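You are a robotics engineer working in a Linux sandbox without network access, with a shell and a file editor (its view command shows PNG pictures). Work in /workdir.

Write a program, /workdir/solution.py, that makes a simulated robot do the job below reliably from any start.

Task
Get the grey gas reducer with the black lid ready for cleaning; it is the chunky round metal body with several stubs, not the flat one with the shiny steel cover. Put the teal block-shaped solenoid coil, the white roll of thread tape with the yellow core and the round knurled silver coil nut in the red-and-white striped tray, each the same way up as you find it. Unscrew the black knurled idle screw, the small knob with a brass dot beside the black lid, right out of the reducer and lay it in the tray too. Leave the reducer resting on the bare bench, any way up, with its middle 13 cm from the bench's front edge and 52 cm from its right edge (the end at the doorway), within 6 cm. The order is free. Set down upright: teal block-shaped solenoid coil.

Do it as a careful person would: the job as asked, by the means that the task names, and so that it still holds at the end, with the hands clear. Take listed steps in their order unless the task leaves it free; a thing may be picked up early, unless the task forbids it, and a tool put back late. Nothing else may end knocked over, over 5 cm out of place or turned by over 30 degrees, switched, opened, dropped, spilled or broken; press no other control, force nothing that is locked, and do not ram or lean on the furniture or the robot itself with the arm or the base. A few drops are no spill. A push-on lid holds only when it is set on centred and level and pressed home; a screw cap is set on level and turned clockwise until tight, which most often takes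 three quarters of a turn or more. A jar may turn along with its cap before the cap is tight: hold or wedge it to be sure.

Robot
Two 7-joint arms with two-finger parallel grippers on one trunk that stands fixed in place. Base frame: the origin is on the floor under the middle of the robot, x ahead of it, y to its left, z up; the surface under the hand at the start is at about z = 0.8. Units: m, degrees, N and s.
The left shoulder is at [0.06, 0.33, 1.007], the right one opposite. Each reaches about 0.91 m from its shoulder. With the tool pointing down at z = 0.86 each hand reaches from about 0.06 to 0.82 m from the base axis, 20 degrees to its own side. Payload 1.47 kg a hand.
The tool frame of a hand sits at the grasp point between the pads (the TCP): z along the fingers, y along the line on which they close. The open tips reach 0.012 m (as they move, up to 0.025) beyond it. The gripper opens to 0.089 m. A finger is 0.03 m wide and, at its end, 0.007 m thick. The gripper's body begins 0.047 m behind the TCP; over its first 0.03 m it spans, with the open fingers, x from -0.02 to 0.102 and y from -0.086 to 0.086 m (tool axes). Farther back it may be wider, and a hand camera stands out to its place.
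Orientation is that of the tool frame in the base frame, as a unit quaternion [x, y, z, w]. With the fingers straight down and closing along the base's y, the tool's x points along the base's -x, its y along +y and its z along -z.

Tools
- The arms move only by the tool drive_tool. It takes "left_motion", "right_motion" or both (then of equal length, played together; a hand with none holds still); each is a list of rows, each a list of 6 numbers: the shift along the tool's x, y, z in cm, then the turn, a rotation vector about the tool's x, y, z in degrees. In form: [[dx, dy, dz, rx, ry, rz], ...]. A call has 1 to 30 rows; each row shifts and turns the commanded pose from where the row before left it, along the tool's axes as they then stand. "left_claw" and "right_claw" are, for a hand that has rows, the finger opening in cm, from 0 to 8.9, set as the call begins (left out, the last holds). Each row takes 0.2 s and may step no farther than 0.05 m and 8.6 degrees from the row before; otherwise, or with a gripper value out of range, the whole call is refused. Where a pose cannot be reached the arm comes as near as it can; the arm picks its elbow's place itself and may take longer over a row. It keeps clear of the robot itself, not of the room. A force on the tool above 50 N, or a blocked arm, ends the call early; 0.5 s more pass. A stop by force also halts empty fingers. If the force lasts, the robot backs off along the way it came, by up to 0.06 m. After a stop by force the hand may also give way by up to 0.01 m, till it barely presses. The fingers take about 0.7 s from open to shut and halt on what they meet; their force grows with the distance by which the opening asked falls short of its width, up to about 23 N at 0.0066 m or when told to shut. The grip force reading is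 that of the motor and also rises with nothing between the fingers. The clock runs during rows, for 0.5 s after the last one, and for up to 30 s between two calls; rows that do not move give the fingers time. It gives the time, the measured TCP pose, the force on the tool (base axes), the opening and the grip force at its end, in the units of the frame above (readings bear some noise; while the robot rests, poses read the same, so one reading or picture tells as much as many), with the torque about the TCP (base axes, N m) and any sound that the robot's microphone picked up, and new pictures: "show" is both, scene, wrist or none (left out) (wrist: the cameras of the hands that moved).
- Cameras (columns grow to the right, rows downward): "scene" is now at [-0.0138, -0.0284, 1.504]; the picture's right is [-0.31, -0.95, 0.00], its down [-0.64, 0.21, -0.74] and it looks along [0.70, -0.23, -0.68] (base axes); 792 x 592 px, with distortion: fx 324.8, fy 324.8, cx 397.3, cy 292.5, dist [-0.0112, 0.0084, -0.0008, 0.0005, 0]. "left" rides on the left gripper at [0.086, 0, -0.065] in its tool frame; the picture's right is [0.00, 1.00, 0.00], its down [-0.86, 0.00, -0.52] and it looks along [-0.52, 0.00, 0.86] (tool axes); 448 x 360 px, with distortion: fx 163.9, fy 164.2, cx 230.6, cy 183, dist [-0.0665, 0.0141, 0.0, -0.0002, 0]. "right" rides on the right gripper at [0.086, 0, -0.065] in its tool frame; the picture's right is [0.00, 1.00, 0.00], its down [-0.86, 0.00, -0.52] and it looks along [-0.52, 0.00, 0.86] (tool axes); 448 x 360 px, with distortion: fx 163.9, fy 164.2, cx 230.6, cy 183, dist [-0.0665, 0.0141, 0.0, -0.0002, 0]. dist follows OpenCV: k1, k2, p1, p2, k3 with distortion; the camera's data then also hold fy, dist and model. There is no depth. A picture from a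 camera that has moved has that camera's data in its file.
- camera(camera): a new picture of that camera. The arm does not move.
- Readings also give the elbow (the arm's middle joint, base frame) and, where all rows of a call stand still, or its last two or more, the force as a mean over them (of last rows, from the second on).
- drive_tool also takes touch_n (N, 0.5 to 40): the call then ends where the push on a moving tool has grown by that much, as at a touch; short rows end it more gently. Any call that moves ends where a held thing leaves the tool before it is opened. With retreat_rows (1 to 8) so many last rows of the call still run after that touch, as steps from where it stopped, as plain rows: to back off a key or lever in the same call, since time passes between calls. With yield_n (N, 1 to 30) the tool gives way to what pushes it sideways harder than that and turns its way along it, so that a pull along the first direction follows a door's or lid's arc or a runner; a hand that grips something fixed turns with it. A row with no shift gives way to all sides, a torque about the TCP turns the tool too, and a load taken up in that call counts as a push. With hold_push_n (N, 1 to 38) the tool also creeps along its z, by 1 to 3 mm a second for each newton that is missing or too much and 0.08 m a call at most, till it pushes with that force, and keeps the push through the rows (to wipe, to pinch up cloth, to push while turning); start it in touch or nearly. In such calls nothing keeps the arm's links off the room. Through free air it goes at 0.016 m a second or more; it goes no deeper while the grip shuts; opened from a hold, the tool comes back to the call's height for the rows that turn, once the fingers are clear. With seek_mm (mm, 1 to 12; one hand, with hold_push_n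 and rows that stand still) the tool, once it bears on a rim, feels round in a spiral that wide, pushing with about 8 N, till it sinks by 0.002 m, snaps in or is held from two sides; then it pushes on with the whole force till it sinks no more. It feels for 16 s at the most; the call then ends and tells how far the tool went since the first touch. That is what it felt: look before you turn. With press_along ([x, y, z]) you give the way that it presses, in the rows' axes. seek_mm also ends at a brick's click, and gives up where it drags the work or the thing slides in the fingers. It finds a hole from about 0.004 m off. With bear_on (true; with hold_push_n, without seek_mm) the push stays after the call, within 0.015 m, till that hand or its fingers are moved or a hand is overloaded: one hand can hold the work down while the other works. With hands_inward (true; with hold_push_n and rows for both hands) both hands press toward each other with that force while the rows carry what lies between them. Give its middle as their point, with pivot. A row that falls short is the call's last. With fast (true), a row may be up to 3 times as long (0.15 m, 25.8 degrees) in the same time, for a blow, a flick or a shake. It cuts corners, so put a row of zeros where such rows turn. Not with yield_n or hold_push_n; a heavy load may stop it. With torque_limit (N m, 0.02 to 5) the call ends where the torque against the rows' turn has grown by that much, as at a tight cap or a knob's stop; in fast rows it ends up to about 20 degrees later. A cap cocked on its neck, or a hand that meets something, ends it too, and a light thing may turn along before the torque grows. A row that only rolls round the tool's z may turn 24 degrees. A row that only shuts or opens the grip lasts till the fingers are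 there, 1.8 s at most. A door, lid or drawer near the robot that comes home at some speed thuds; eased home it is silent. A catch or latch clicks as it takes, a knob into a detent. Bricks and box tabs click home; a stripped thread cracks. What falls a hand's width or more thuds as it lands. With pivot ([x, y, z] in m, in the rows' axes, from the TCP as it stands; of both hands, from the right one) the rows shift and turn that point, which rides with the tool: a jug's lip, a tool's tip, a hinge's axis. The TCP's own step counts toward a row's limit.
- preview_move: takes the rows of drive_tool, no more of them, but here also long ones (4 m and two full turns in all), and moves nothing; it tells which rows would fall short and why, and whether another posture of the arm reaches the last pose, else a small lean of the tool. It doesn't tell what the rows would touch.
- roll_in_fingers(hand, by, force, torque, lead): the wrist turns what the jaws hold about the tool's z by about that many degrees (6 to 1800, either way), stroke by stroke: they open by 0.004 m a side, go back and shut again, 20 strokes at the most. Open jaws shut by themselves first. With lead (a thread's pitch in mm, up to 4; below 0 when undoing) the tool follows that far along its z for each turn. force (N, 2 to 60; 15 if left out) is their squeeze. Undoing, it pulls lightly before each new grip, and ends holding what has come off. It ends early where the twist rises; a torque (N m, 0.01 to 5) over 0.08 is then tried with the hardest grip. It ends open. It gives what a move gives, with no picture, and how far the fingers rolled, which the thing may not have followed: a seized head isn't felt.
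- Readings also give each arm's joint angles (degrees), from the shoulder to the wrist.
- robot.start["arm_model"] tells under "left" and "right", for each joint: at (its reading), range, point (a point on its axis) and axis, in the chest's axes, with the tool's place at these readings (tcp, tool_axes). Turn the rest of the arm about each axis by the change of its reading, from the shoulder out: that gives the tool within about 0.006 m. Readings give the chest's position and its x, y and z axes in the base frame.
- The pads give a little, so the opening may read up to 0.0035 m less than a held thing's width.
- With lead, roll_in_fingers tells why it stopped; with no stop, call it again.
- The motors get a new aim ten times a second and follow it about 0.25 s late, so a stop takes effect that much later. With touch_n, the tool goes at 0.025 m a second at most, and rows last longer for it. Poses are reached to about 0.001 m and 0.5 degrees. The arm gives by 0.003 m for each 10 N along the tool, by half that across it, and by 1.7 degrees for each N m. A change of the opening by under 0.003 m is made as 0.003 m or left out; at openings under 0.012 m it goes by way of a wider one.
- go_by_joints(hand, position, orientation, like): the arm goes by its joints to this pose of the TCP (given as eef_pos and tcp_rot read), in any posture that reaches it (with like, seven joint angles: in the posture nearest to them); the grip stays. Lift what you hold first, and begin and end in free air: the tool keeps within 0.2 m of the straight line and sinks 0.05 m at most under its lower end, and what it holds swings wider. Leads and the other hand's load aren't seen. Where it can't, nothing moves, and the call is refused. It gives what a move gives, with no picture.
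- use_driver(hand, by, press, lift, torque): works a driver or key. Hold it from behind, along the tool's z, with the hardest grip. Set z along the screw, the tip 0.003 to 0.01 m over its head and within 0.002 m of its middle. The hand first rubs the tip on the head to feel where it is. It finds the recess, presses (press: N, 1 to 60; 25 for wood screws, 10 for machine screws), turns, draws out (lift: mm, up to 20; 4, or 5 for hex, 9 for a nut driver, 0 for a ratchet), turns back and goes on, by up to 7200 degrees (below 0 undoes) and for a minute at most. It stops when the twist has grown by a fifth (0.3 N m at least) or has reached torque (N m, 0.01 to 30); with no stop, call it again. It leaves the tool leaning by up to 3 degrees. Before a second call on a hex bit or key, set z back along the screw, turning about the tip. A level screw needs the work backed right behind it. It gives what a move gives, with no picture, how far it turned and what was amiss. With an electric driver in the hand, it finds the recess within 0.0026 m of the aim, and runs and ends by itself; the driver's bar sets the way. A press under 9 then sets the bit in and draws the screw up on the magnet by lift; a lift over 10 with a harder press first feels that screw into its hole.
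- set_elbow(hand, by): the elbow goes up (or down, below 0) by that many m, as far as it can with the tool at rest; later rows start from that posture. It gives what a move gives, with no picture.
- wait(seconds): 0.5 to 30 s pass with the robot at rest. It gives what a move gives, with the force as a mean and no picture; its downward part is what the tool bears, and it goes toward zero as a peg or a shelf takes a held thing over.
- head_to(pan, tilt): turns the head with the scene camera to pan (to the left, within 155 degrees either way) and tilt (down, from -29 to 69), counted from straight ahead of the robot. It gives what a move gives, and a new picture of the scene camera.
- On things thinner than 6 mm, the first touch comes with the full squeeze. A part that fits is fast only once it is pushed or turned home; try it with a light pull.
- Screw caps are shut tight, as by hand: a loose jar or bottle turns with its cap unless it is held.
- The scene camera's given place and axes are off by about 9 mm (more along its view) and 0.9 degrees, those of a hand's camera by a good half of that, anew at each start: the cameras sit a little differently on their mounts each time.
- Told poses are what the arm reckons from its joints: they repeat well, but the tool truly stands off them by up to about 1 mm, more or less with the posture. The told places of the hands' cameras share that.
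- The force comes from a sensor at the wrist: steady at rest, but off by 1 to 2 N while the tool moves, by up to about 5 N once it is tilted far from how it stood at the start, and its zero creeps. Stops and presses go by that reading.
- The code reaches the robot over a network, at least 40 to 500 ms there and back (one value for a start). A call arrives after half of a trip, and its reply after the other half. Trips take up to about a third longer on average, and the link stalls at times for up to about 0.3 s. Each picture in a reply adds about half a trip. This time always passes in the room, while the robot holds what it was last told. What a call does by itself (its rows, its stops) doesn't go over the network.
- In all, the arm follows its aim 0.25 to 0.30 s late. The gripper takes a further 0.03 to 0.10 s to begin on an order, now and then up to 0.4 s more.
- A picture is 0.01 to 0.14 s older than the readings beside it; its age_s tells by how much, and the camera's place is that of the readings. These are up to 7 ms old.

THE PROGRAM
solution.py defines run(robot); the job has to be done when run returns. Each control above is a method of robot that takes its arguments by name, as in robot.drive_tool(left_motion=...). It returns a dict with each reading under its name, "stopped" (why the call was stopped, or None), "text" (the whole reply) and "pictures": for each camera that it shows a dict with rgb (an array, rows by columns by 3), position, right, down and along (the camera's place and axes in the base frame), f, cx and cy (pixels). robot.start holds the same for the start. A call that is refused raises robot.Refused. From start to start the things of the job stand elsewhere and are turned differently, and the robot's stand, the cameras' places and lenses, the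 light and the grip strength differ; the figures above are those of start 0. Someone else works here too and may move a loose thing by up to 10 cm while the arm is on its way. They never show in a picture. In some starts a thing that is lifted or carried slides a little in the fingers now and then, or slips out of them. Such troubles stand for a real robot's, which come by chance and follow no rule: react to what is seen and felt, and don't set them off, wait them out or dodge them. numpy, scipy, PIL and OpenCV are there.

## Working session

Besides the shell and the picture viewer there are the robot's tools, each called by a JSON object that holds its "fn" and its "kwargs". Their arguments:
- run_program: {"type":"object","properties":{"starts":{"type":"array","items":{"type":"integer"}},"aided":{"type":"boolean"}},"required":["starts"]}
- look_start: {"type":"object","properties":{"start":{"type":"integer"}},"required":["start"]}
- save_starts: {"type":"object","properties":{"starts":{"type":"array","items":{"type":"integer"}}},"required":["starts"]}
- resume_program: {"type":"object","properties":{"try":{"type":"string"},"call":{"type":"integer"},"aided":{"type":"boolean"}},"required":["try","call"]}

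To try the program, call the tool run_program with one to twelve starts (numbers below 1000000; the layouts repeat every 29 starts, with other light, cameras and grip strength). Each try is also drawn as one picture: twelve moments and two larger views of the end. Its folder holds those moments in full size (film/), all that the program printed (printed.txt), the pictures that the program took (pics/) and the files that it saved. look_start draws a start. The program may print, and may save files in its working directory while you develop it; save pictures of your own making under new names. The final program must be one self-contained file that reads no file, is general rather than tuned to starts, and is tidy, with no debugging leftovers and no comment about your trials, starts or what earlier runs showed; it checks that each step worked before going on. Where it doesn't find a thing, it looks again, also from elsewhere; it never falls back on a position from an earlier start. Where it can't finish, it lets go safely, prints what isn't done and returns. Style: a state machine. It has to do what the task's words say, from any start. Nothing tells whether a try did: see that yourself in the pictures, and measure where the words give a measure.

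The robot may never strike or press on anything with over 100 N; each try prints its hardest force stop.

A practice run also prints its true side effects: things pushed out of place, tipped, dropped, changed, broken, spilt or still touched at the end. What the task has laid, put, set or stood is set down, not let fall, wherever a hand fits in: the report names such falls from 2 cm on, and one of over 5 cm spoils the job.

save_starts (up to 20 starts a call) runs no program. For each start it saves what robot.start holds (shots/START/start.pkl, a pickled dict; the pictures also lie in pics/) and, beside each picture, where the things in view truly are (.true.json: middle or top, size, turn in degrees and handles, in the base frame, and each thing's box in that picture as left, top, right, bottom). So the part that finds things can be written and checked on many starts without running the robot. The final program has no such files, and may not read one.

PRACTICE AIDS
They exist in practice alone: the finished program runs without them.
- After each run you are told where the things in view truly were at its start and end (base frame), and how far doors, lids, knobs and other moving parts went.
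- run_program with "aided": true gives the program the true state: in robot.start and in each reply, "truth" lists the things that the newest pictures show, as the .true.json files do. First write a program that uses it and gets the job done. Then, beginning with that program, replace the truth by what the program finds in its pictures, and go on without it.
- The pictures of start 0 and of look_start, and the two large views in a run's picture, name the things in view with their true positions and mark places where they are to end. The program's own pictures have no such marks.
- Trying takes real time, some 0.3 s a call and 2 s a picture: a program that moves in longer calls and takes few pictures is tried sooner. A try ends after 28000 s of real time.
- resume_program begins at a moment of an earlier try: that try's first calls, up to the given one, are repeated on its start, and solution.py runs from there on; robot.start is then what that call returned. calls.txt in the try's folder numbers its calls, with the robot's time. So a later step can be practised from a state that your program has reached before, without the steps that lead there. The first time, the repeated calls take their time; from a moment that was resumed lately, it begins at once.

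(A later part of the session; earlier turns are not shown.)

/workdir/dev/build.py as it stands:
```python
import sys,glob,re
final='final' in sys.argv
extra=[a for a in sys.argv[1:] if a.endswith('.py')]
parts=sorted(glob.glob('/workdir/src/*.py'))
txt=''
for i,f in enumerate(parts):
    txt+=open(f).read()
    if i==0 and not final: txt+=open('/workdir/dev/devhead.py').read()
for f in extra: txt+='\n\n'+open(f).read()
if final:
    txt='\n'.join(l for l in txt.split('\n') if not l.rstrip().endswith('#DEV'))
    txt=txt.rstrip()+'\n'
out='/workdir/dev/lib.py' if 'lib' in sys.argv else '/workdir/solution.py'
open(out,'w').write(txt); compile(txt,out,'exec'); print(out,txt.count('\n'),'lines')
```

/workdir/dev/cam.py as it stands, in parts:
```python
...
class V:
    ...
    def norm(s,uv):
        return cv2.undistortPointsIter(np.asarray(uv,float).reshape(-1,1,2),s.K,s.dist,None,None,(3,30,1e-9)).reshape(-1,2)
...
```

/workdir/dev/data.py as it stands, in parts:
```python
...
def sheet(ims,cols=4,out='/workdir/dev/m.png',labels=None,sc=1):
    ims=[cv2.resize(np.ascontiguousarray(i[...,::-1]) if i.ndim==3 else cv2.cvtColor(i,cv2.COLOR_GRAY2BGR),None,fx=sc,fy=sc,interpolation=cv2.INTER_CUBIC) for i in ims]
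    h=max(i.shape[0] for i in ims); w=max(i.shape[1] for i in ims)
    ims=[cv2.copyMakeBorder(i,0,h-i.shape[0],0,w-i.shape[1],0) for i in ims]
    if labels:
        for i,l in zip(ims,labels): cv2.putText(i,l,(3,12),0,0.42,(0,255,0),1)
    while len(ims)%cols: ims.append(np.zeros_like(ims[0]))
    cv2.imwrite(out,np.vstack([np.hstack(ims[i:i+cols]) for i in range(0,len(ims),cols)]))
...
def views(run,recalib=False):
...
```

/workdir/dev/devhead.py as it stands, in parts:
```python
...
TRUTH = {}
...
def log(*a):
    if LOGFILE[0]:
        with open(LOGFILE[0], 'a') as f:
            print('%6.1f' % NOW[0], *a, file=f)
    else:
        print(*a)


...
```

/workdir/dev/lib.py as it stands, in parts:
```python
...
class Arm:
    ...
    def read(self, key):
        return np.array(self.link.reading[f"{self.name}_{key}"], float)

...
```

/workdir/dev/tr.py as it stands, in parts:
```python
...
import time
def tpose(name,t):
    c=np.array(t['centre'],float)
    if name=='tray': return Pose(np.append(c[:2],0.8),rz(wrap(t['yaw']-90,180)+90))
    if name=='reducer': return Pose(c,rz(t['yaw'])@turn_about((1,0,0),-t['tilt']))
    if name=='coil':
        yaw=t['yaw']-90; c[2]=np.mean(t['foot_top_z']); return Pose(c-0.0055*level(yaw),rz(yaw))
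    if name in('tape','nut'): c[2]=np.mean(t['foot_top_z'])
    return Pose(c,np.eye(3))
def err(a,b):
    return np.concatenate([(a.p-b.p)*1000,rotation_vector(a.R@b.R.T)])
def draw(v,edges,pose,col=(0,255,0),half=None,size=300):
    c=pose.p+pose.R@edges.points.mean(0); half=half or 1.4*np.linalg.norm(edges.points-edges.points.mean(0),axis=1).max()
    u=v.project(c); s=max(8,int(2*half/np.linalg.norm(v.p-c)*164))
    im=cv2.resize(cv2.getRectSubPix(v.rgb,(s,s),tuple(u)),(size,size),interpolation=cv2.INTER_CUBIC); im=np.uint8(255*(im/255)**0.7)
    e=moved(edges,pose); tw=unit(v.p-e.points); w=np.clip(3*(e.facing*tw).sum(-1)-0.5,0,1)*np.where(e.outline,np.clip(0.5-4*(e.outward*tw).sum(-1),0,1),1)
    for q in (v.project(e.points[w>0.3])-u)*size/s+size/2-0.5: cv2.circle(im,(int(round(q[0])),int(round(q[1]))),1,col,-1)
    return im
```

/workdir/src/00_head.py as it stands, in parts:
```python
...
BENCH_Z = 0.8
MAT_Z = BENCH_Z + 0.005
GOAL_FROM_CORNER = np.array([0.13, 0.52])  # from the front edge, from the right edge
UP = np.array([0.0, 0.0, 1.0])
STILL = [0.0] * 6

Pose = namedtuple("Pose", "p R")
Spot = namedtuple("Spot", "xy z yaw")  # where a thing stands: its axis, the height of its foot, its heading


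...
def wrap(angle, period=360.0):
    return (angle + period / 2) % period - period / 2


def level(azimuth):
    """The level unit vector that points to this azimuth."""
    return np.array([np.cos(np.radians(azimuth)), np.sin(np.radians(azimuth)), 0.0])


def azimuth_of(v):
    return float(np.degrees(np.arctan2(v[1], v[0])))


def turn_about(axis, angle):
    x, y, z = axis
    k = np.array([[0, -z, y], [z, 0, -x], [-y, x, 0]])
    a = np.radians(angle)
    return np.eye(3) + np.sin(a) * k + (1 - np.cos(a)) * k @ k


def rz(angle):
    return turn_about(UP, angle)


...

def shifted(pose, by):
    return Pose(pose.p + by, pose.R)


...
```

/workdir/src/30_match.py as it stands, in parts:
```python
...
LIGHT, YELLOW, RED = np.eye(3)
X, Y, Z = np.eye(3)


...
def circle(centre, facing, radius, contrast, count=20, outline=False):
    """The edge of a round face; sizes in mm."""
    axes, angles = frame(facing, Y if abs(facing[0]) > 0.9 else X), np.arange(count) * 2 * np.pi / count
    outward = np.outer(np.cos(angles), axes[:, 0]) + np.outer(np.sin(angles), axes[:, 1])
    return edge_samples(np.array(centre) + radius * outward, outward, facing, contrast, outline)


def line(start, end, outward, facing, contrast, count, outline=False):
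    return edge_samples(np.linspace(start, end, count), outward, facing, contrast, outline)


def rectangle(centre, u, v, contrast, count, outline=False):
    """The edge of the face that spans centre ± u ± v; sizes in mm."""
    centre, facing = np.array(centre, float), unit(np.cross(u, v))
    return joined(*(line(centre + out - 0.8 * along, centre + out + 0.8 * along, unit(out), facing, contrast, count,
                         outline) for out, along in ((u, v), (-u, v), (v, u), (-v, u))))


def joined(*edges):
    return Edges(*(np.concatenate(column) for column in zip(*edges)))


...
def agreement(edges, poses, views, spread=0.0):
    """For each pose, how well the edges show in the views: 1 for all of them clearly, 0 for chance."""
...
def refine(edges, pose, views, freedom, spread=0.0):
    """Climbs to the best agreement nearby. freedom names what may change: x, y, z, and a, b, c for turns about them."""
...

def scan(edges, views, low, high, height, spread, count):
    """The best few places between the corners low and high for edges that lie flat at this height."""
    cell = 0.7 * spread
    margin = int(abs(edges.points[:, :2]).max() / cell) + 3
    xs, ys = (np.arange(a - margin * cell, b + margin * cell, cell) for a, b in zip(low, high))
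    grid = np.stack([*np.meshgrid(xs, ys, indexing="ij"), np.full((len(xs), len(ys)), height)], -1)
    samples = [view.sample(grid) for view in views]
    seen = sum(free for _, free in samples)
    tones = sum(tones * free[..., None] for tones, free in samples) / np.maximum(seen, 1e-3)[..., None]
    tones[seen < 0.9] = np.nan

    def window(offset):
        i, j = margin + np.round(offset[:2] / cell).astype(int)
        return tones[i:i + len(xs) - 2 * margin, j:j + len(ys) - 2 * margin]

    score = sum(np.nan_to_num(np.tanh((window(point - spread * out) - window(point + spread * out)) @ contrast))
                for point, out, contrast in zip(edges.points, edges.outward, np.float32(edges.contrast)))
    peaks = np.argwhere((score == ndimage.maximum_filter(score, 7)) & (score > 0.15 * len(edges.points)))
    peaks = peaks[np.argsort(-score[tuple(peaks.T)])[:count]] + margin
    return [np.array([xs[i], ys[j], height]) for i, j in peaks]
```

View /workdir/dev/m.png

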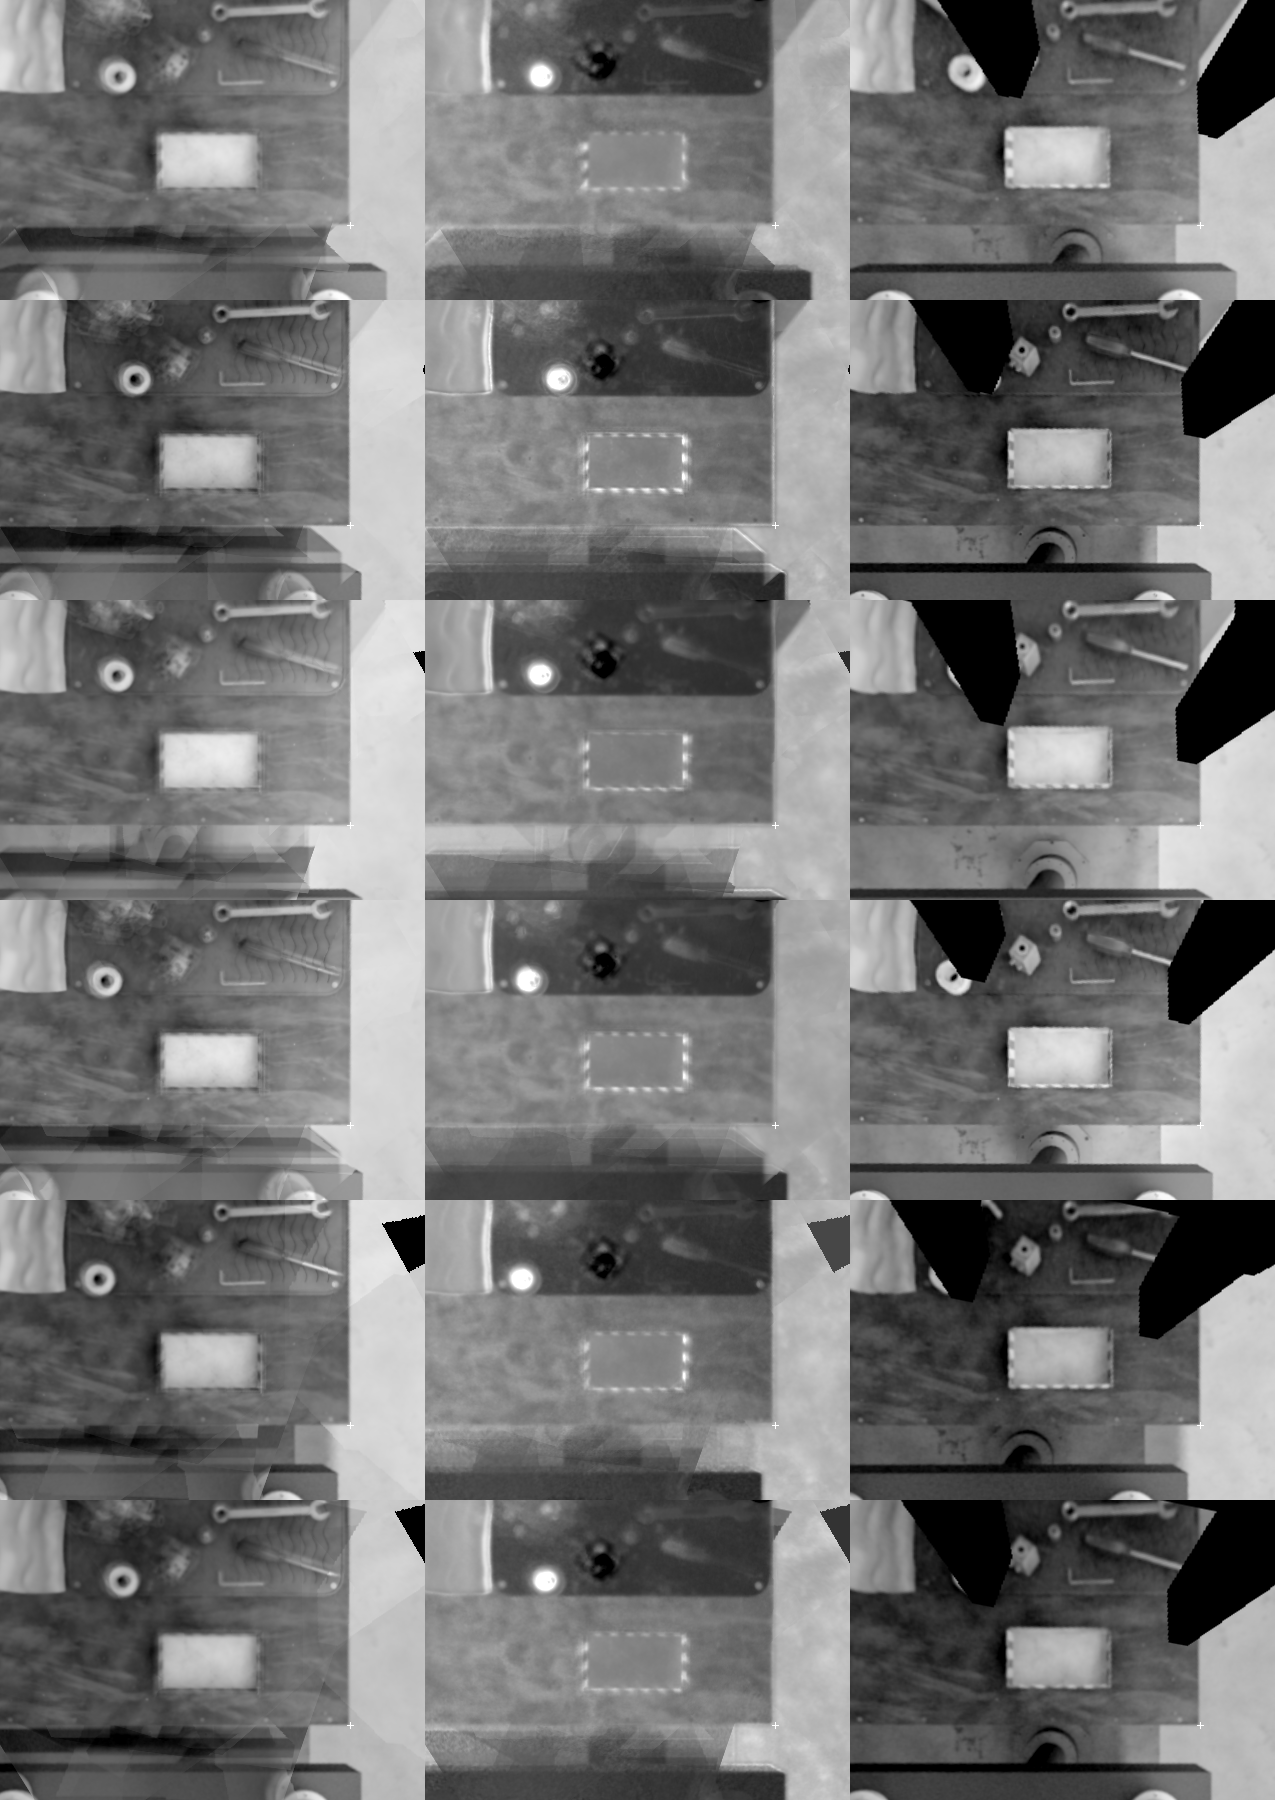

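```bash
cd /workdir && python3 - <<'EOF'
s=open('src/00_head.py').read()
s=s.replace('''Spot = namedtuple("Spot", "xy z yaw")  # where a thing stands: its axis, the height of its foot, its heading
''','')
s=s.replace('''GOAL_FROM_CORNER = np.array([0.13, 0.52])  # from the front edge, from the right edge
UP = np.array([0.0, 0.0, 1.0])
''','''GOAL_FROM_CORNER = np.array([0.13, 0.52, 0.0])  # from the front edge, from the right edge
X, Y, Z = np.eye(3)
''')
s=s.replace('''def shifted(pose, by):''','''def tilt_of(R):
    return float(np.degrees(np.arccos(np.clip(R[2, 2], -1, 1))))


def placed(points, pose):
    return points @ pose.R.T + pose.p


def compose(base, pose):
    return Pose(placed(pose.p, base), base.R @ pose.R)


def relative(pose, base):
    return Pose(base.R.T @ (pose.p - base.p), base.R.T @ pose.R)


def shifted(pose, by):''')
open('src/00_head.py','w').write(s)
import glob,re
for f in glob.glob('src/*.py'):
    t=open(f).read(); t=re.sub(r'\bUP\b','Z',t); t=t.replace('X, Y, Z = np.eye(3)\n','') if '00_' not in f else t; open(f,'w').write(t)
EOF
cat > src/05_things.py <<'EOF'


# ---------------------------------------------------------------- the things

# A thing's frame has its origin in its middle; the screw's lies in its knob and the tray's in its foot. The x axis
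# runs along the tray, toward the coil's terminals and toward the screw's tip.
Part = namedtuple("Part", "width height slot")  # slot: its place in the tray, along and across
PARTS = {"tape": Part(0.055, 0.016, (0.002, 0.0)),
         "coil": Part(0.036, 0.039, (-0.050, 0.0)),
         "nut": Part(0.020, 0.013, (0.058, 0.022)),
         "screw": Part(0.0186, 0.0186, (0.046, -0.016))}
ROUND_PARTS = ("tape", "nut")
SCREW_TIP, SCREW_PITCH = 0.025 * X, 0.001
TRAY_FLOOR, TRAY_RIM = 0.002, 0.021
TRAY_INSIDE, TRAY_OUTSIDE = np.array([0.085, 0.045]), np.array([0.094, 0.054])  # half lengths

# The reducer has its z along the stubs and the screw, and its lid facing -y. It rests on the rim of its drum and
# two rear pins, which gives it this stance on a level top.
REDUCER_STANCE = Pose(0.052 * Z, turn_about(X, -61))
KNOB = np.array([0.0718, -0.0342, 0.0575])
DRUM_GRIP, DRUM_WIDTH = np.array([0.004, -0.026, 0.035]), 0.075
# Its cylinders in mm: the axis, the other two coordinates of the axis, the two ends, the radius.
REDUCER_CYLINDERS = [
    ("y", (3.5, -20.5), -48, 2, 69), ("y", (3.5, -20.5), 2, 6, 72), ("y", (3.5, -20.5), -58, -48, 66),
    ("y", (71.8, 18.5), -59, 4, 13.7), ("y", (71.8, 18.5), -63.5, -59, 7),
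    ("z", (71.8, -34.2), 18, 64.5, 10), ("z", (3.5, -23), 45, 66, 12.5),
    ("z", (40.5, -23), 30, 53, 14), ("z", (40.5, -23), 53, 93, 7.8),
    ("z", (-33.5, -23), 30, 53, 14), ("z", (-33.5, -23), 53, 93, 7.8),
    ("z", (-70, -26), 0, 55, 13), ("z", (-70, -26), 55, 94, 6),
    ("y", (32.3, 10.5), 6, 30, 8), ("y", (32.3, 10.5), 30, 63.5, 4),
    ("y", (-25, 10), 6, 30, 10), ("y", (-25, 10), 30, 62, 4),
] + [("y", 73.3 * level(bolt)[:2] + (3.5, -20.5), -55, 6, 5) for bolt in range(0, 360, 60)]


def cylinder_surface(radius, low, high, spacing=0.003):
    """Points on a cylinder round the z axis."""
    rings = [(radius, z) for z in np.linspace(low, high, int((high - low) / spacing) + 2)]
    rings += itertools.product(np.linspace(0, radius, int(radius / spacing) + 2)[:-1], (low, high))
    return np.array([r * level(azimuth) + z * Z for r, z in rings
                     for azimuth in np.linspace(0, 360, int(2 * np.pi * r / spacing) + 1, endpoint=False)])


def box_surface(low, high, spacing=0.003):
    axes = [np.linspace(a, b, int((b - a) / spacing) + 2) for a, b in zip(low, high)]
    grid = np.stack(np.meshgrid(*axes), -1).reshape(-1, 3)
    return grid[(np.isclose(grid, low) | np.isclose(grid, high)).any(1)]


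def reducer_surface():
    points = []
    for axis, (a, b), low, high, radius in REDUCER_CYLINDERS:
        shell = cylinder_surface(radius, low, high, 4.0) + [a, b, 0]
        points.append(shell[:, [0, 2, 1]] if axis == "y" else shell)
    return np.vstack(points) / 1000


def tray_surface():
    (a, b), (c, d) = TRAY_INSIDE, TRAY_OUTSIDE
    walls = [box_surface((a, -d, 0.0), (c, d, TRAY_RIM)), box_surface((-c, b, 0.0), (c, d, TRAY_RIM))]
    return np.vstack(walls + [wall * [-1, -1, 1] for wall in walls])


SURFACES = {
    "tape": cylinder_surface(0.0275, -0.008, 0.008),
    "nut": cylinder_surface(0.0105, -0.0065, 0.0065),
    "coil": np.vstack([box_surface((-0.020, -0.018, -0.0195), (0.020, 0.018, 0.0195)),
                       box_surface((0.020, -0.011, 0.007), (0.031, 0.011, 0.011))]),
    "screw": np.vstack([cylinder_surface(0.0093, -0.007, 0.007), cylinder_surface(0.0035, 0.007, 0.025)])[:, ::-1],
    "tray": tray_surface(),
    "reducer": reducer_surface(),
}


def foot_of(name, pose):
    """The height of a thing's lowest point."""
    return placed(SURFACES[name], pose)[:, 2].min()


def standing(name, R, point):
    """The pose of a thing that is turned by R and has its foot on the level of this point, its middle above it."""
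    return Pose(point - foot_of(name, Pose(np.zeros(3), R)) * Z, R)


def as_spheres(points, every=3):
    return np.column_stack([points[::every], np.zeros(len(points[::every]))])


class Obstacles:
    """The surfaces of known things and further points, for keeping clear of them."""

    def __init__(self, poses, points=()):
        surfaces = [placed(SURFACES[name], pose) for name, pose in poses.items()]
        self.tree = cKDTree(np.vstack([*surfaces, *points, np.zeros(3)]))

    def clearance(self, spheres, poses):
        """The least distance of the spheres (x, y, z, radius) from any thing, over these poses."""
        centres = np.stack([placed(spheres[:, :3], pose) for pose in poses])
        return float((np.minimum(self.tree.query(centres, distance_upper_bound=0.1)[0], 0.1) - spheres[:, 3]).min())
EOF
cat > src/35_looks.py <<'EOF'


# ---------------------------------------------------------------- finding the things

# A look of a thing: its edges; a mark on it, and the flat blob as which the mark shows from above; how roughly
# (m) the blob is looked for; the attitudes that the thing may lie in and the step (degrees) in which they are turned;
# what a fit may change; the least agreement that counts as seen.
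Look = namedtuple("Look", "edges mark blob spread attitudes step freedom least")
UPRIGHT = [np.eye(3)]


def blob(radius, contrast):
    return circle((0, 0, 0), Z, radius, contrast)


def tape_look():
    edges = joined(circle(8 * Z, Z, 18.5, 3 * YELLOW, 32), circle(8 * Z, Z, 13.3, -2 * LIGHT, 12),
                   circle(8 * Z, Z, 28, 2 * LIGHT, 24, outline=True))
    return Look(edges, 0.008 * Z, blob(18, 3 * YELLOW), 0.004, UPRIGHT + [turn_about(X, 35)], 30, "xyzab", 0.4)


def coil_look():
    x, y, z = 20 * X, 18.3 * Y, 20 * Z
    faces = [rectangle(sign * centre, sign * u, v, -2 * RED, 4, outline=True)
             for centre, u, v in ((z, x, y), (x, y, z), (y, z, x)) for sign in (-1, 1)]
    terminals = [rectangle((26.5, side * 8, 9.5), 4.2 * X, 3.2 * Y, LIGHT + YELLOW, 2) for side in (-1, 1)]
    edges = joined(circle(z, Z, 11.8, 2 * RED, 20), circle(z, Z, 5.3, -2 * LIGHT, 12), *faces, *terminals)
    tipped = [turn_about(X, 90), turn_about(X, -90), turn_about(Y, -90), turn_about(Y, 69), turn_about(X, 180)]
    return Look(edges, np.zeros(3), blob(20, -2 * RED), 0.005, UPRIGHT + tipped, 15, "xyzabc", 0.3)


def nut_look(contrast):
    edges = joined(circle(6.5 * Z, Z, 3.7, -3 * LIGHT, 16), circle(6.5 * Z, Z, 11, contrast, 24))
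    return Look(edges, 0.0065 * Z, edges, 0.002, UPRIGHT, 360, "xyz", 0.45)


def screw_look():
    edges = joined(rectangle((0, 0, 0), 7.5 * X, 9.3 * Y, -3 * LIGHT, 5),
                   rectangle((17, 0, 0), 8 * X, 3 * Y, 3 * YELLOW, 6))
    return Look(edges, 0.017 * X, blob(4, 3 * YELLOW), 0.003, UPRIGHT, 15, "xyzc", 0.4)


def tray_look():
    """The card tray is a little askew: one long wall stands straight, the other leans out."""
    striped = 1.5 * (LIGHT + RED)
    edges = joined(rectangle((0, -2.8, 21), 99 * X, 55.6 * Y, striped, 24, outline=True),
                   line((-80, 52.6, 2), (80, 52.6, 2), Z, -Y, LIGHT - 2 * RED, 12),
                   line((-80, -49.5, 0), (80, -49.5, 0), -Z, -Y, striped, 12))
    return Look(edges, 0.01 * Z, blob(65, LIGHT), 0.02, UPRIGHT, 10, "xyc", 0.33)


def reducer_look():
    plug = np.array([71.5, -61.4, 20.8])
    bores = [joined(circle(centre, Z, inner, -2 * LIGHT, 12), circle(centre, Z, outer, 2 * LIGHT, 12, outline=True))
             for centre, inner, outer in (((41.1, -22.1, 93.9), 3.8, 8.0), ((-32.3, -22.3, 94.9), 3.4, 7.7),
                                          ((3.8, -21.5, 68.0), 7.9, 14.4))]
    bolts = [circle(centre, -Y, 3.7, 2 * LIGHT, 6)
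             for centre in ((75.6, -54.4, -18.4), (40.4, -53.9, 44.9), (-31.9, -54.0, 45.6))]
    edges = joined(*bores, *bolts, circle(plug, -Y, 8, 2 * YELLOW + LIGHT))
    return Look(edges, plug / 1000, blob(7, 2 * YELLOW + LIGHT), 0.003, [REDUCER_STANCE.R], 3, "xyzabc", 0.35)


LOOKS = {"tray": [tray_look()], "reducer": [reducer_look()], "tape": [tape_look()], "coil": [coil_look()],
         "nut": [nut_look(3 * LIGHT), nut_look(-3 * LIGHT)], "screw": [screw_look()]}
BENCH_CORNER = joined(line(10 * X, 300 * X, -Y, Z, -LIGHT, 30), line(8 * Y, 35 * Y, -X, Z, -LIGHT, 15))


def fitted(look, pose, views, spread):
    """The pose nearby at which the look shows best, and by how much that exceeds its least agreement."""
    while spread > 0.0015:
        pose, spread = refine(look.edges, pose, views, look.freedom, spread)[0], spread / 2.5
    pose, score = refine(look.edges, pose, views, look.freedom)
    return pose, score - look.least


def best_fit(name, fits, others):
    """Of these fits, the best one that shows well enough, rests on something and lies in no other thing."""
    solids = Obstacles({other: pose for other, pose in others.items() if other not in (name, "tray")})
    for pose, surplus in sorted(fits, key=lambda fit: -fit[1]):
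        if (surplus > 0 and -0.008 < foot_of(name, pose) - BENCH_Z < 0.03
                and solids.clearance(np.zeros((1, 4)), [pose]) > 0.009):
            log('   saw', name, 'surplus %.2f' % surplus, [round(fit[1], 2) for fit in sorted(fits, key=lambda fit: -fit[1])[:6]], versus(name, pose))  #DEV
            return pose
    log('   missed', name, [round(fit[1], 2) for fit in sorted(fits, key=lambda fit: -fit[1])[:6]])  #DEV
    return None


def track(name, views, known):
    """Where a thing is if it is still about where it was known to be, else None."""
    return best_fit(name, [fitted(look, known[name], views, 0.003) for look in LOOKS[name]], known)


def search(name, views, low, high, known):
    """Where a thing is between the corners low and high, or None."""
    fits = []
    for look in LOOKS[name]:
        starts = []
        for attitude in look.attitudes:
            height = placed(look.mark, standing(name, attitude, (BENCH_Z + 0.003) * Z))[2]
            turns = [rz(yaw) @ attitude for yaw in range(0, 360, look.step)]
            for mark in scan(look.blob, views, low, high, height, look.spread):
                poses = [Pose(mark - R @ look.mark, R) for R in turns]
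                scores = agreement(look.edges, poses, views, look.spread)
                peaks = np.flatnonzero(scores >= np.maximum(np.roll(scores, 1), np.roll(scores, -1)))
                starts += [(scores[peak], poses[peak]) for peak in peaks]
        starts.sort(key=lambda start: -start[0])
        fits += [fitted(look, pose, views, look.spread) for _, pose in starts[:8]]
    return best_fit(name, fits, known)


def find_corner(views, low, high):
    """The bench's front right corner, with x along its right edge, or None."""
    fits = [refine(BENCH_CORNER, Pose(point, np.eye(3)), views, "xyc", 0.005)
            for point in scan(BENCH_CORNER, views, low, high, BENCH_Z, 0.008)]
    log('   corner', [(fit[0].p.round(3).tolist(), round(azimuth_of(fit[0].R[:, 0]), 1), round(fit[1], 2)) for fit in fits[:2]])  #DEV
    pose, score = max(fits, key=lambda fit: fit[1], default=(None, 0.0))
    return pose if score > 0.4 else None
EOF
python3 - <<'EOF'
s=open('/workdir/src/30_match.py').read()
s=s.replace('def scan(edges, views, low, high, height, spread, count):','def scan(edges, views, low, high, height, spread, count=10):')
open('/workdir/src/30_match.py','w').write(s)
s=open('/workdir/dev/devhead.py').read()
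s+='''

def tpose(name, t):
    c = np.array(t['centre'], float)
    if name == 'tray':
        return Pose(np.append(c[:2], 0.8), rz(wrap(t['yaw'] - 90, 180) + 90))
    if name == 'reducer':
        return Pose(c, rz(t['yaw']) @ turn_about((1, 0, 0), -t['tilt']))
    if name == 'coil' and t['tilt'] < 10:
        yaw = t['yaw'] - 90
        c[2] = np.mean(t['foot_top_z'])
        return Pose(c - 0.0055 * level(yaw), rz(yaw))
    if name in ('tape', 'nut'):
        c[2] = np.mean(t['foot_top_z'])
    return Pose(c, np.eye(3))


def versus(name, pose):
    t = TRUTH.get(name)
    if t is None:
        return 'at %s yaw %.0f tilt %.0f' % (pose.p.round(3), azimuth_of(pose.R[:, 0]), tilt_of(pose.R))
    T = tpose(name, t)
    p = placed(0.009 * X, pose) if name == 'screw' else pose.p
    e = (p - T.p) * 1000
    return '%serr %s yaw %.1f tilt %.0f/%d' % ('BAD ' if np.linalg.norm(e) > 4.5 else '', e.round(1), 0 if name in ('tape', 'nut', 'screw') else wrap(azimuth_of(pose.R[:, 0]) - azimuth_of(T.R[:, 0])), tilt_of(pose.R), t['tilt'])
'''
open('/workdir/dev/devhead.py','w').write(s)
s=open('/workdir/dev/tr.py').read()
i=s.index('def tpose'); j=s.index('def err')
open('/workdir/dev/tr.py','w').write(s[:i]+s[j:])
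EOF
mv src/40_plan.py src/50_job.py old/ && python3 dev/build.py lib && cat > dev/t14.py <<'EOF'
from tr import *
low,high=np.array([0.25,-0.45]),np.array([0.92,0.40])
for run in sum((runs(a) for a in sys.argv[1:]),[]):
    recs=views(run); vs=[r['v'] for r in recs[:8]]; TRUTH.clear(); TRUTH.update(recs[7]['truth']); known={}
    print(run); t0=time.time()
    c=find_corner(vs,np.array([0.1,-0.7]),np.array([0.5,-0.1])); print('   corner err',((c.p[:2]-np.array(TRUTH['tray']['centre'][:2])+[0.13,0.28])*1000).round(1))
    for name in ('tray','reducer','tape','coil','nut'):
        p=search(name,vs,low,high,known)
        if p is not None: known[name]=p
    print('   %.1fs'%(time.time()-t0))
EOF
cd dev && python3 t14.py 014_start[0-3]
```

```text
/workdir/dev/lib.py 884 lines
014_start0
   corner [([0.282, -0.347, 0.8], 0.0, 0.55), ([0.332, -0.347, 0.8], 0.0, 0.48)]
   corner err [1.7 2.8]
   saw tray surplus 0.36 [0.36, 0.36, 0.36, 0.34, 0.34, -0.11] BAD err [8.2 1.6 3. ] yaw -179.9 tilt 0/0
   saw reducer surplus 0.36 [0.36, -0.04, -0.06, -0.06, -0.07, -0.08] err [0.  3.2 1.4] yaw 0.9 tilt 61/61
   saw tape surplus 0.41 [0.41, 0.41, 0.41, 0.41, 0.41, 0.41] err [1.  1.9 0.6] yaw 0.0 tilt 1/0
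   saw coil surplus 0.17 [0.17, 0.09, 0.09, 0.09, 0.09, 0.07] err [ 1.7  0.8 -0.2] yaw -93.4 tilt 3/0
   saw nut surplus 0.42 [0.42, 0.36, 0.3, 0.27, 0.15, 0.15] err [ 1.3  1.1 -0.9] yaw 0.0 tilt 0/0
   7.9s
014_start1
   corner [([0.33, -0.347, 0.8], 0.0, 0.44), ([0.38, -0.347, 0.8], 0.0, 0.38)]
   corner err [-0.4  2.8]
   saw tray surplus 0.34 [0.34, 0.32, 0.04, 0.04, -0.03, -0.16] BAD err [6.2 0.4 3. ] yaw 179.9 tilt 0/0
   saw reducer surplus 0.32 [0.32, 0.02, 0.01, -0.0, -0.01, -0.03] err [-1.2  0.6  0.4] yaw 0.6 tilt 61/61
   saw tape surplus 0.39 [0.39, 0.39, 0.39, 0.39, 0.39, 0.39] err [ 0.1 -0.1 -0.3] yaw 0.0 tilt 1/0
   missed coil [0.14, 0.13, 0.12, 0.12, 0.11, 0.11]
   saw nut surplus 0.38 [0.38, 0.33, 0.31, 0.13, 0.11, 0.08] err [-0.4 -0.7 -1.4] yaw 0.0 tilt 0/0
   7.3s
014_start2
   corner [([0.279, -0.398, 0.8], 0.0, 0.71), ([0.327, -0.398, 0.8], 0.0, 0.56)]
   corner err [-0.8  2.4]
   saw tray surplus 0.32 [0.32, 0.32, 0.32, 0.31, 0.31, -0.09] BAD err [6.3 0.6 3. ] yaw 179.9 tilt 0/0
   saw reducer surplus 0.41 [0.41, 0.03, 0.03, -0.02, -0.04, -0.04] err [-2.1  1.3 -0.6] yaw 0.5 tilt 61/61
   saw tape surplus 0.44 [0.44, 0.44, 0.44, 0.44, 0.44, -0.04] err [-0.8  0.2 -1.6] yaw 0.0 tilt 1/0
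   missed coil [0.15, 0.15, 0.15, 0.15, 0.13, 0.13]
   saw nut surplus 0.51 [0.51, 0.31, 0.25, 0.22, 0.22, 0.21] err [-1.7 -0.4 -1.9] yaw 0.0 tilt 0/0
   6.7s
014_start3
   corner [([0.33, -0.398, 0.8], 0.0, 0.57), ([0.38, -0.398, 0.8], 0.0, 0.48)]
   corner err [-0.4  2.4]
   saw tray surplus 0.34 [0.34, 0.33, 0.03, 0.03, -0.12, -0.12] BAD err [ 6.1 -0.4  3. ] yaw -180.0 tilt 0/0
   saw reducer surplus 0.37 [0.37, 0.01, 0.01, 0.0, -0.02, -0.03] err [-1.4  0.2  0.8] yaw 0.6 tilt 61/61
   saw tape surplus 0.43 [0.43, 0.43, 0.43, 0.43, 0.43, 0.43] err [-0.2 -0.6 -0.1] yaw 0.0 tilt 2/0
   saw coil surplus 0.06 [0.12, 0.12, 0.12, 0.12, 0.11, 0.11] BAD err [ 155.8 -305.7   -2.2] yaw 160.8 tilt 81/0
   saw nut surplus 0.48 [0.48, 0.33, 0.32, 0.26, 0.2, 0.14] err [-0.2 -1.2 -1. ] yaw 0.0 tilt 0/0
   6.6s
```

```bash
cd /workdir/dev && cat > t15.py <<'EOF'
from tr import *
low,high=np.array([0.25,-0.45]),np.array([0.92,0.40])
for run in ('014_start1','014_start3'):
    recs=views(run); vs=[r['v'] for r in recs[:8]]; T=tpose('coil',recs[7]['truth']['coil']); look=LOOKS['coil'][0]
    seeds=scan(look.blob,vs,low,high,0.8225,0.005); print([((s-T.p)*1000).round().tolist() for s in seeds])
    print('true',[agreement(look.edges,[T],vs,s).round(2) for s in (0.005,0.002,0)])
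    for k,a in enumerate(look.attitudes):
        print(k,[round(agreement(look.edges,[Pose(s,rz(y)@a) for y in range(0,360,15)],vs,0.005).max(),2) for s in seeds])
    s=min(seeds,key=lambda s:np.linalg.norm(s-T.p))
    print(agreement(look.edges,[Pose(s,rz(y)@T.R) for y in range(0,360,15)],vs,0.005).round(2))
    p=T
    for sp in (0.005,0.002,0):
        p,sc=refine(look.edges,p,vs,'xyzabc',sp); print(sp,round(sc,2),err(p,T).round(1))
EOF
python3 t15.py
```

```text
[[31.0, -133.0, -2.0], [157.0, -308.0, -2.0], [-8.0, -14.0, -2.0], [139.0, -291.0, -2.0], [17.0, -182.0, -2.0], [262.0, -445.0, -2.0], [-211.0, 3.0, -2.0], [31.0, -0.0, -2.0]]
true [array([0.72]), array([0.58]), array([0.58])]
0 [np.float64(-0.04), np.float64(0.12), np.float64(-0.04), np.float64(0.0), np.float64(-0.02), np.float64(0.05), np.float64(0.02), np.float64(0.07)]
1 [np.float64(0.11), np.float64(0.34), np.float64(0.18), np.float64(0.19), np.float64(0.08), np.float64(0.08), np.float64(0.02), np.float64(0.05)]
2 [np.float64(0.11), np.float64(0.34), np.float64(0.18), np.float64(0.19), np.float64(0.08), np.float64(0.08), np.float64(-0.0), np.float64(0.06)]
3 [np.float64(0.11), np.float64(0.34), np.float64(0.2), np.float64(0.19), np.float64(0.09), np.float64(0.09), np.float64(0.0), np.float64(0.06)]
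4 [np.float64(0.1), np.float64(0.3), np.float64(0.19), np.float64(0.2), np.float64(0.09), np.float64(0.1), np.float64(-0.0), np.float64(0.1)]
5 [np.float64(0.11), np.float64(0.34), np.float64(0.2), np.float64(0.19), np.float64(0.09), np.float64(0.09), np.float64(0.0), np.float64(0.05)]
[-0.03 -0.1  -0.13 -0.12 -0.13 -0.13 -0.11 -0.12 -0.13 -0.12 -0.12 -0.11 -0.09 -0.11 -0.13 -0.11 -0.1  -0.09 -0.06 -0.08 -0.12 -0.12 -0.08 -0.15]
0.005 0.72 [0. 0. 0. 0. 0. 0.]
0.002 0.58 [ 1.4  0.   0.2 -0.  -4.1  0. ]
0 0.59 [ 0.7 -0.3 -0.  -0.5 -2.3 -0.8]
[[157.0, -307.0, -2.0], [31.0, -132.0, -2.0], [143.0, -290.0, -2.0], [-15.0, -6.0, -2.0], [17.0, -181.0, -2.0], [213.0, -332.0, -2.0], [230.0, -363.0, -2.0], [104.0, -381.0, -2.0], [220.0, 246.0, -2.0], [237.0, -332.0, -2.0]]
true [array([0.74]), array([0.63]), array([0.63])]
0 [np.float64(0.16), np.float64(-0.04), np.float64(0.05), np.float64(-0.04), np.float64(-0.01), np.float64(0.01), np.float64(0.06), np.float64(0.01), np.float64(0.02), np.float64(0.01)]
1 [np.float64(0.36), np.float64(0.09), np.float64(0.19), np.float64(0.09), np.float64(0.06), np.float64(0.01), np.float64(0.12), np.float64(0.02), np.float64(0.05), np.float64(0.03)]
2 [np.float64(0.36), np.float64(0.09), np.float64(0.19), np.float64(0.09), np.float64(0.06), np.float64(0.01), np.float64(0.12), np.float64(0.02), np.float64(0.03), np.float64(0.03)]
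3 [np.float64(0.35), np.float64(0.09), np.float64(0.19), np.float64(0.12), np.float64(0.06), np.float64(0.02), np.float64(0.15), np.float64(0.02), np.float64(0.06), np.float64(0.03)]
4 [np.float64(0.33), np.float64(0.12), np.float64(0.18), np.float64(0.22), np.float64(0.08), np.float64(0.02), np.float64(0.14), np.float64(0.04), np.float64(0.06), np.float64(0.05)]
5 [np.float64(0.35), np.float64(0.09), np.float64(0.19), np.float64(0.1), np.float64(0.06), np.float64(0.02), np.float64(0.15), np.float64(0.02), np.float64(0.03), np.float64(0.02)]
[-0.13 -0.14 -0.12 -0.09 -0.1  -0.12 -0.12 -0.13 -0.12 -0.1  -0.08 -0.11 -0.12 -0.09 -0.09 -0.06 -0.05 -0.08 -0.1  -0.06 -0.08 -0.09 -0.03 -0.14]
0.005 0.74 [0. 0. 0. 0. 0. 0.]
0.002 0.63 [ 0.  -1.2  0.1 -2.1  0.   0. ]
0 0.64 [ 0.6 -1.   0.1 -1.  -2.1 -0.6]
```

```bash
cd /workdir && python3 - <<'EOF'
s=open('src/35_looks.py').read()
s=s.replace('def coil_look():','def coil_looks():')
s=s.replace('''    return Look(edges, np.zeros(3), blob(20, -2 * RED), 0.005, UPRIGHT + tipped, 15, "xyzabc", 0.3)
''','''    return [Look(edges, z / 1000, blob(11.8, 2 * RED), 0.003, UPRIGHT, 10, "xyzabc", 0.35),
            Look(edges, np.zeros(3), blob(21, -2 * RED), 0.006, tipped, 15, "xyzabc", 0.45)]
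''')
s=s.replace('"coil": [coil_look()]','"coil": coil_looks()')
s=s.replace('UPRIGHT, 10, "xyc", 0.33','UPRIGHT, 10, "xyzc", 0.33')
s=s.replace('line(8 * Y, 35 * Y, -X, Z, -LIGHT, 15)','line(6 * Y, 30 * Y, -X, Z, -LIGHT, 30)')
open('src/35_looks.py','w').write(s)
EOF
python3 dev/build.py lib; cd dev; python3 t14.py 014_start[0-3] 015_start1[0-3] | grep -v 'tape\|reducer\|nut' &
cd /workdir/dev; cat > t16.py <<'EOF'
from tr import *
ims=[]
for run in runs('015'):
    recs=views(run); tray=tpose('tray',recs[7]['truth']['tray'])
    for name in sys.argv[1:]:
        rs=[r for r in recs if r['task']==name and r['chain'][-1]=='carry_part']
        if not rs: continue
        TRUTH.clear(); TRUTH.update(rs[-1]['truth']); c=np.array(TRUTH[name]['centre'])[:2]+[0.02,-0.01]
        known={n:tpose(n,TRUTH[n]) for n in ('tray','reducer','tape','coil') if n!=name}
        t0=time.time(); p=search(name,[r['v'] for r in rs],c-0.12,c+0.12,known)
        if p is not None: ims+=[draw(r['v'],LOOKS[name][0].edges,p,size=200) for r in rs[1:5]]
sheet(ims,8)
EOF
python3 t16.py coil tape nut > t16.out; wait; cat t16.out
```

```text
/workdir/dev/lib.py 885 lines
014_start0
   corner [([0.282, -0.347, 0.8], 0.0, 0.55), ([0.147, -0.347, 0.8], 0.0, 0.51)]
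   corner err [1.7 2.8]
   saw tray surplus 0.39 [0.39, 0.39, 0.39, 0.36, 0.36, -0.05] BAD err [7.  1.3 0. ] yaw -179.8 tilt 0/0
   saw coil surplus 0.24 [0.24, 0.15, 0.15, 0.14, 0.12, 0.12] err [1.2 1.6 0.1] yaw -0.6 tilt 0/0
   9.8s
014_start1
   corner [([0.33, -0.347, 0.8], 0.0, 0.43), ([0.147, -0.343, 0.8], -1.4, 0.31)]
   corner err [-0.4  2.8]
   saw tray surplus 0.37 [0.37, 0.35, 0.27, 0.27, -0.06, -0.08] BAD err [5.5 0.  0.1] yaw -179.9 tilt 0/0
   saw coil surplus 0.24 [0.24, 0.15, 0.14, 0.13, 0.12, 0.1] err [ 0.6 -0.4  0.1] yaw -0.7 tilt 2/0
   10.6s
014_start2
   corner [([0.279, -0.398, 0.8], 0.0, 0.7), ([0.327, -0.398, 0.8], 0.0, 0.47)]
   corner err [-0.8  2.4]
   saw tray surplus 0.43 [0.43, 0.43, 0.43, 0.4, 0.4, -0.05] BAD err [ 4.8  0.3 -0.8] yaw 179.9 tilt 0/0
   saw coil surplus 0.31 [0.31, 0.19, 0.19, 0.17, 0.17, 0.17] err [-0.7 -0.2 -0.8] yaw -0.9 tilt 1/0
   9.3s
014_start3
   corner [([0.33, -0.398, 0.8], 0.0, 0.56), ([0.147, -0.319, 0.8], 0.0, 0.27)]
   corner err [-0.4  2.4]
   saw tray surplus 0.40 [0.4, 0.39, 0.24, 0.24, -0.09, -0.09] BAD err [ 5.4 -0.9 -0.6] yaw -180.0 tilt 0/0
   saw coil surplus 0.29 [0.29, 0.18, 0.17, 0.15, 0.14, 0.14] err [ 0.6 -1.  -0.1] yaw -0.5 tilt 2/0
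   10.1s
015_start10
   corner [([0.33, -0.347, 0.8], 0.0, 0.63), ([0.147, -0.343, 0.8], -1.4, 0.49)]
   corner err [-0.4  2.8]
   saw tray surplus 0.40 [0.4, 0.38, 0.0, -0.02, -0.04, -0.05] BAD err [ 6.   0.  -0.5] yaw -179.9 tilt 0/0
   saw coil surplus 0.27 [0.27, 0.16, 0.16, 0.14, 0.13, 0.12] err [ 2.1  0.4 -0.7] yaw 0.1 tilt 3/0
   9.5s
015_start11
   corner [([0.282, -0.398, 0.8], 0.0, 0.66), ([0.151, -0.323, 0.8], 2.9, 0.27)]
   corner err [1.7 2.4]
   saw tray surplus 0.39 [0.39, 0.38, 0.27, -0.07, -0.07, -0.08] BAD err [6.6 0.4 0.3] yaw 179.8 tilt 0/0
   saw coil surplus 0.26 [0.26, 0.16, 0.15, 0.13, 0.13, 0.13] err [1.4 0.3 1.1] yaw -0.1 tilt 2/0
   8.7s
015_start12
   corner [([0.282, -0.398, 0.8], 0.0, 0.61), ([0.186, -0.398, 0.8], 0.0, 0.49)]
   corner err [1.7 2.4]
   saw tray surplus 0.38 [0.38, 0.36, 0.23, -0.03, -0.06, -0.07] BAD err [5.7 1.6 1.1] yaw -180.0 tilt 0/0
   saw coil surplus 0.24 [0.24, 0.15, 0.14, 0.12, 0.12, 0.12] err [-0.2  0.8  1.3] yaw -0.3 tilt 2/0
   10.4s
015_start13
   corner [([0.332, -0.398, 0.8], 0.0, 0.51), ([0.148, -0.317, 0.8], 0.0, 0.28)]
   corner err [2.1 2.4]
   saw tray surplus 0.36 [0.36, 0.36, 0.35, 0.35, 0.23, 0.23] BAD err [6.4 1.3 0.9] yaw 179.9 tilt 0/0
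   saw coil surplus 0.23 [0.23, 0.14, 0.14, 0.12, 0.11, 0.11] err [1.3 1.4 1. ] yaw 0.2 tilt 3/0
   9.9s
   saw tape surplus 0.35 [0.35, 0.35, 0.35, 0.35, 0.35, 0.01] err [ 0.4  0.3 -0.9] yaw 0.0 tilt 31/31
   saw nut surplus 0.09 [0.09, -0.0, -0.06, -0.08, -0.09, -0.09] BAD err [ 2.4 14.4 -4. ] yaw 0.0 tilt 0/90
   saw coil surplus 0.16 [0.16, 0.14, 0.14, 0.14, 0.13, 0.09] err [ 0.3 -0.6 -0.8] yaw -0.2 tilt 2/0
   saw tape surplus 0.44 [0.44, 0.44, 0.44, 0.44, 0.44, -0.21] err [ 1.1 -0.5  1.5] yaw 0.0 tilt 1/0
   saw nut surplus 0.48 [0.48, -0.06, -0.07, -0.08, -0.11, -0.13] err [0.2 0.1 0.5] yaw 0.0 tilt 0/180
   saw coil surplus 0.26 [0.26, 0.15, 0.13, 0.12, 0.1, 0.1] err [-0.7  1.4  1.2] yaw -0.2 tilt 2/0
   saw tape surplus 0.28 [0.28, 0.28, 0.28, 0.28, 0.28, -0.08] err [-0.1  0.6  1.4] yaw 0.0 tilt 2/0
   missed nut [-0.05, -0.07, -0.08, -0.09, -0.11, -0.11]
   missed coil [-0.07, -0.07, -0.1, -0.1, -0.13, -0.15]
   saw tape surplus 0.31 [0.31, 0.31, 0.31, 0.31, 0.31, 0.31] err [0.8 1.2 0.5] yaw 0.0 tilt 34/32
   saw nut surplus 0.08 [0.08, 0.03, -0.04, -0.12, -0.13, -0.15] BAD err [ 4.5 23.5 -1.5] yaw 0.0 tilt 0/90
   saw coil surplus 0.01 [0.01, 0.01, -0.04, -0.04, -0.05, -0.05] BAD err [-0.6 -7.8 -5.1] yaw -93.2 tilt 177/90
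   saw tape surplus 0.36 [0.36, 0.36, 0.36, 0.36, 0.36, 0.36] err [-0.5 -1.3 -1.6] yaw 0.0 tilt 33/32
   saw nut surplus 0.51 [0.51, 0.09, -0.09, -0.1, -0.1, -0.11] err [-0.8 -0.8 -0.8] yaw 0.0 tilt 0/180
   saw tape surplus 0.33 [0.33, 0.33, 0.33, 0.33, 0.33, 0.33] err [ 0.5 -0.3  0.2] yaw 0.0 tilt 40/39
   saw nut surplus 0.50 [0.5, 0.06, -0.05, -0.08, -0.1, -0.11] err [0.9 0.2 1. ] yaw 0.0 tilt 0/180
   saw coil surplus 0.19 [0.19, 0.14, 0.14, 0.12, 0.11, 0.11] err [-0.2  0.7  0.1] yaw 0.0 tilt 3/0
   saw tape surplus 0.37 [0.37, 0.37, 0.37, 0.37, 0.37, -0.06] err [-0.8 -0.9  0.1] yaw 0.0 tilt 33/31
   saw nut surplus 0.51 [0.51, 0.09, -0.07, -0.08, -0.13, -0.13] err [-1.  -0.9  0.9] yaw 0.0 tilt 0/180
   saw coil surplus 0.16 [0.16, 0.15, 0.14, 0.14, 0.1, 0.09] err [-0.5 -0.3 -3. ] yaw 0.8 tilt 2/0
   saw tape surplus 0.32 [0.32, 0.32, 0.32, 0.32, 0.32, -0.02] err [-0.   1.  -1.8] yaw 0.0 tilt 36/36
   missed nut [0.08, -0.05, -0.06, -0.08, -0.08, -0.14]
```

```bash
cd /workdir && python3 - <<'EOF'
s=open('src/35_looks.py').read()
i=s.index('def tray_look'); j=s.index('def reducer_look')
s=s[:i]+'''def tray_look():
    edges = rectangle(21 * Z, 99 * X, 55.6 * Y, 1.5 * (LIGHT + RED), 24, outline=True)
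    return Look(edges, 0.01 * Z, blob(65, LIGHT), 0.02, UPRIGHT, 10, "xyzc", 0.4)


'''+s[j:]
s=s.replace(', turn_about(Y, 69), turn_about(X, 180)]',', turn_about(Y, 69)]')
s=s.replace('joined(line(10 * X, 300 * X, -Y, Z, -LIGHT, 30), line(6 * Y, 30 * Y, -X, Z, -LIGHT, 30))','''joined(line(6 * X, 60 * X, -Y, Z, -LIGHT, 15), line(80 * X, 300 * X, -Y, Z, -LIGHT, 15),
                      line(6 * Y, 30 * Y, -X, Z, -LIGHT, 20))''')
open('src/35_looks.py','w').write(s)
EOF
python3 dev/build.py lib; cd dev; cat > t15.py <<'EOF'
from tr import *
ims=[]
for run in ('015_start13','015_start14'):
    recs=views(run); rs=[r for r in recs if r['task']=='coil' and r['chain'][-1]=='carry_part']; vs=[r['v'] for r in rs]; c=np.array(rs[-1]['truth']['coil']['centre']); look=LOOKS['coil'][1]
    seeds=scan(look.blob,vs,c[:2]-0.1,c[:2]+0.1,0.8225,0.006); print([((s-c)*1000).round().tolist() for s in seeds])
    fits=[]
    for k,a in enumerate(look.attitudes):
        P=[Pose(seeds[0],rz(y)@a) for y in range(0,360,15)]; sc=agreement(look.edges,P,vs,0.006); print(k,(sc*100).astype(int))
        for i in np.flatnonzero(sc>=np.maximum(np.roll(sc,1),np.roll(sc,-1))):
            p,s=fitted(look,P[i],vs,0.006); fits.append((s+look.least,k,i*15,p))
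    fits.sort(key=lambda f:-f[0]); print([(round(f[0],2),f[1],int(f[2]),round(tilt_of(f[3].R))) for f in fits])
    ims+=[draw(v,look.edges,fits[0][3]) for v in vs]
sheet(ims,5)
EOF
python3 t15.py
```

```text
/workdir/dev/lib.py 882 lines
[[1.0, 1.0, -2.0]]
0 [33 29 24 21 25 29 35 32 31 27 30 34 35 32 30 22 21 29 38 44 34 23 26 31]
1 [34 31 30 23 22 31 40 44 34 22 25 30 34 31 25 21 26 30 36 33 29 26 30 34]
2 [39 44 34 23 26 30 34 29 22 19 24 28 30 28 27 26 29 32 34 32 29 23 23 32]
3 [ 4  0  0  5 13 18 22 24 21 16 17 27 35 28 19  9 12 12 11  6  0  1  6  7]
[(0.38, 3, 345, 100), (0.37, 2, 180, 103), (0.35, 0, 90, 100), (0.34, 1, 270, 100), (0.33, 3, 180, 81), (0.32, 0, 180, 99), (0.32, 3, 105, 99), (0.32, 1, 345, 99), (0.32, 2, 15, 67), (0.32, 1, 105, 68), (0.31, 0, 285, 66), (0.31, 2, 270, 100), (0.3, 3, 255, 101), (0.29, 2, 90, 101), (0.29, 0, 0, 101), (0.29, 1, 180, 101)]
[[1.0, -8.0, 1.0], [-41.0, 97.0, 1.0], [-29.0, -62.0, 1.0]]
0 [46 34 26 22 25 45 49 34 23 20 24 38 41 28 21 13 23 46 57 43 31 21 27 41]
1 [42 28 20 15 23 47 57 42 31 22 27 41 46 32 24 23 26 46 49 34 25 22 27 41]
2 [56 44 32 21 26 38 42 31 24 21 25 44 46 33 24 21 26 36 37 26 20 13 24 47]
3 [23 13  6  0  7 17 16 11  8  5 12 23 20 15  9  6  9 16 13  3 -3  4 15 21]
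[(0.41, 3, 75, 102), (0.41, 3, 255, 98), (0.41, 0, 270, 94), (0.41, 1, 90, 94), (0.4, 2, 270, 101), (0.4, 2, 90, 98), (0.39, 0, 90, 99), (0.39, 1, 270, 99), (0.39, 3, 165, 97), (0.38, 0, 180, 101), (0.38, 2, 0, 99), (0.38, 0, 0, 98), (0.38, 1, 0, 101), (0.38, 1, 180, 98), (0.38, 3, 0, 99), (0.36, 2, 180, 100)]
```

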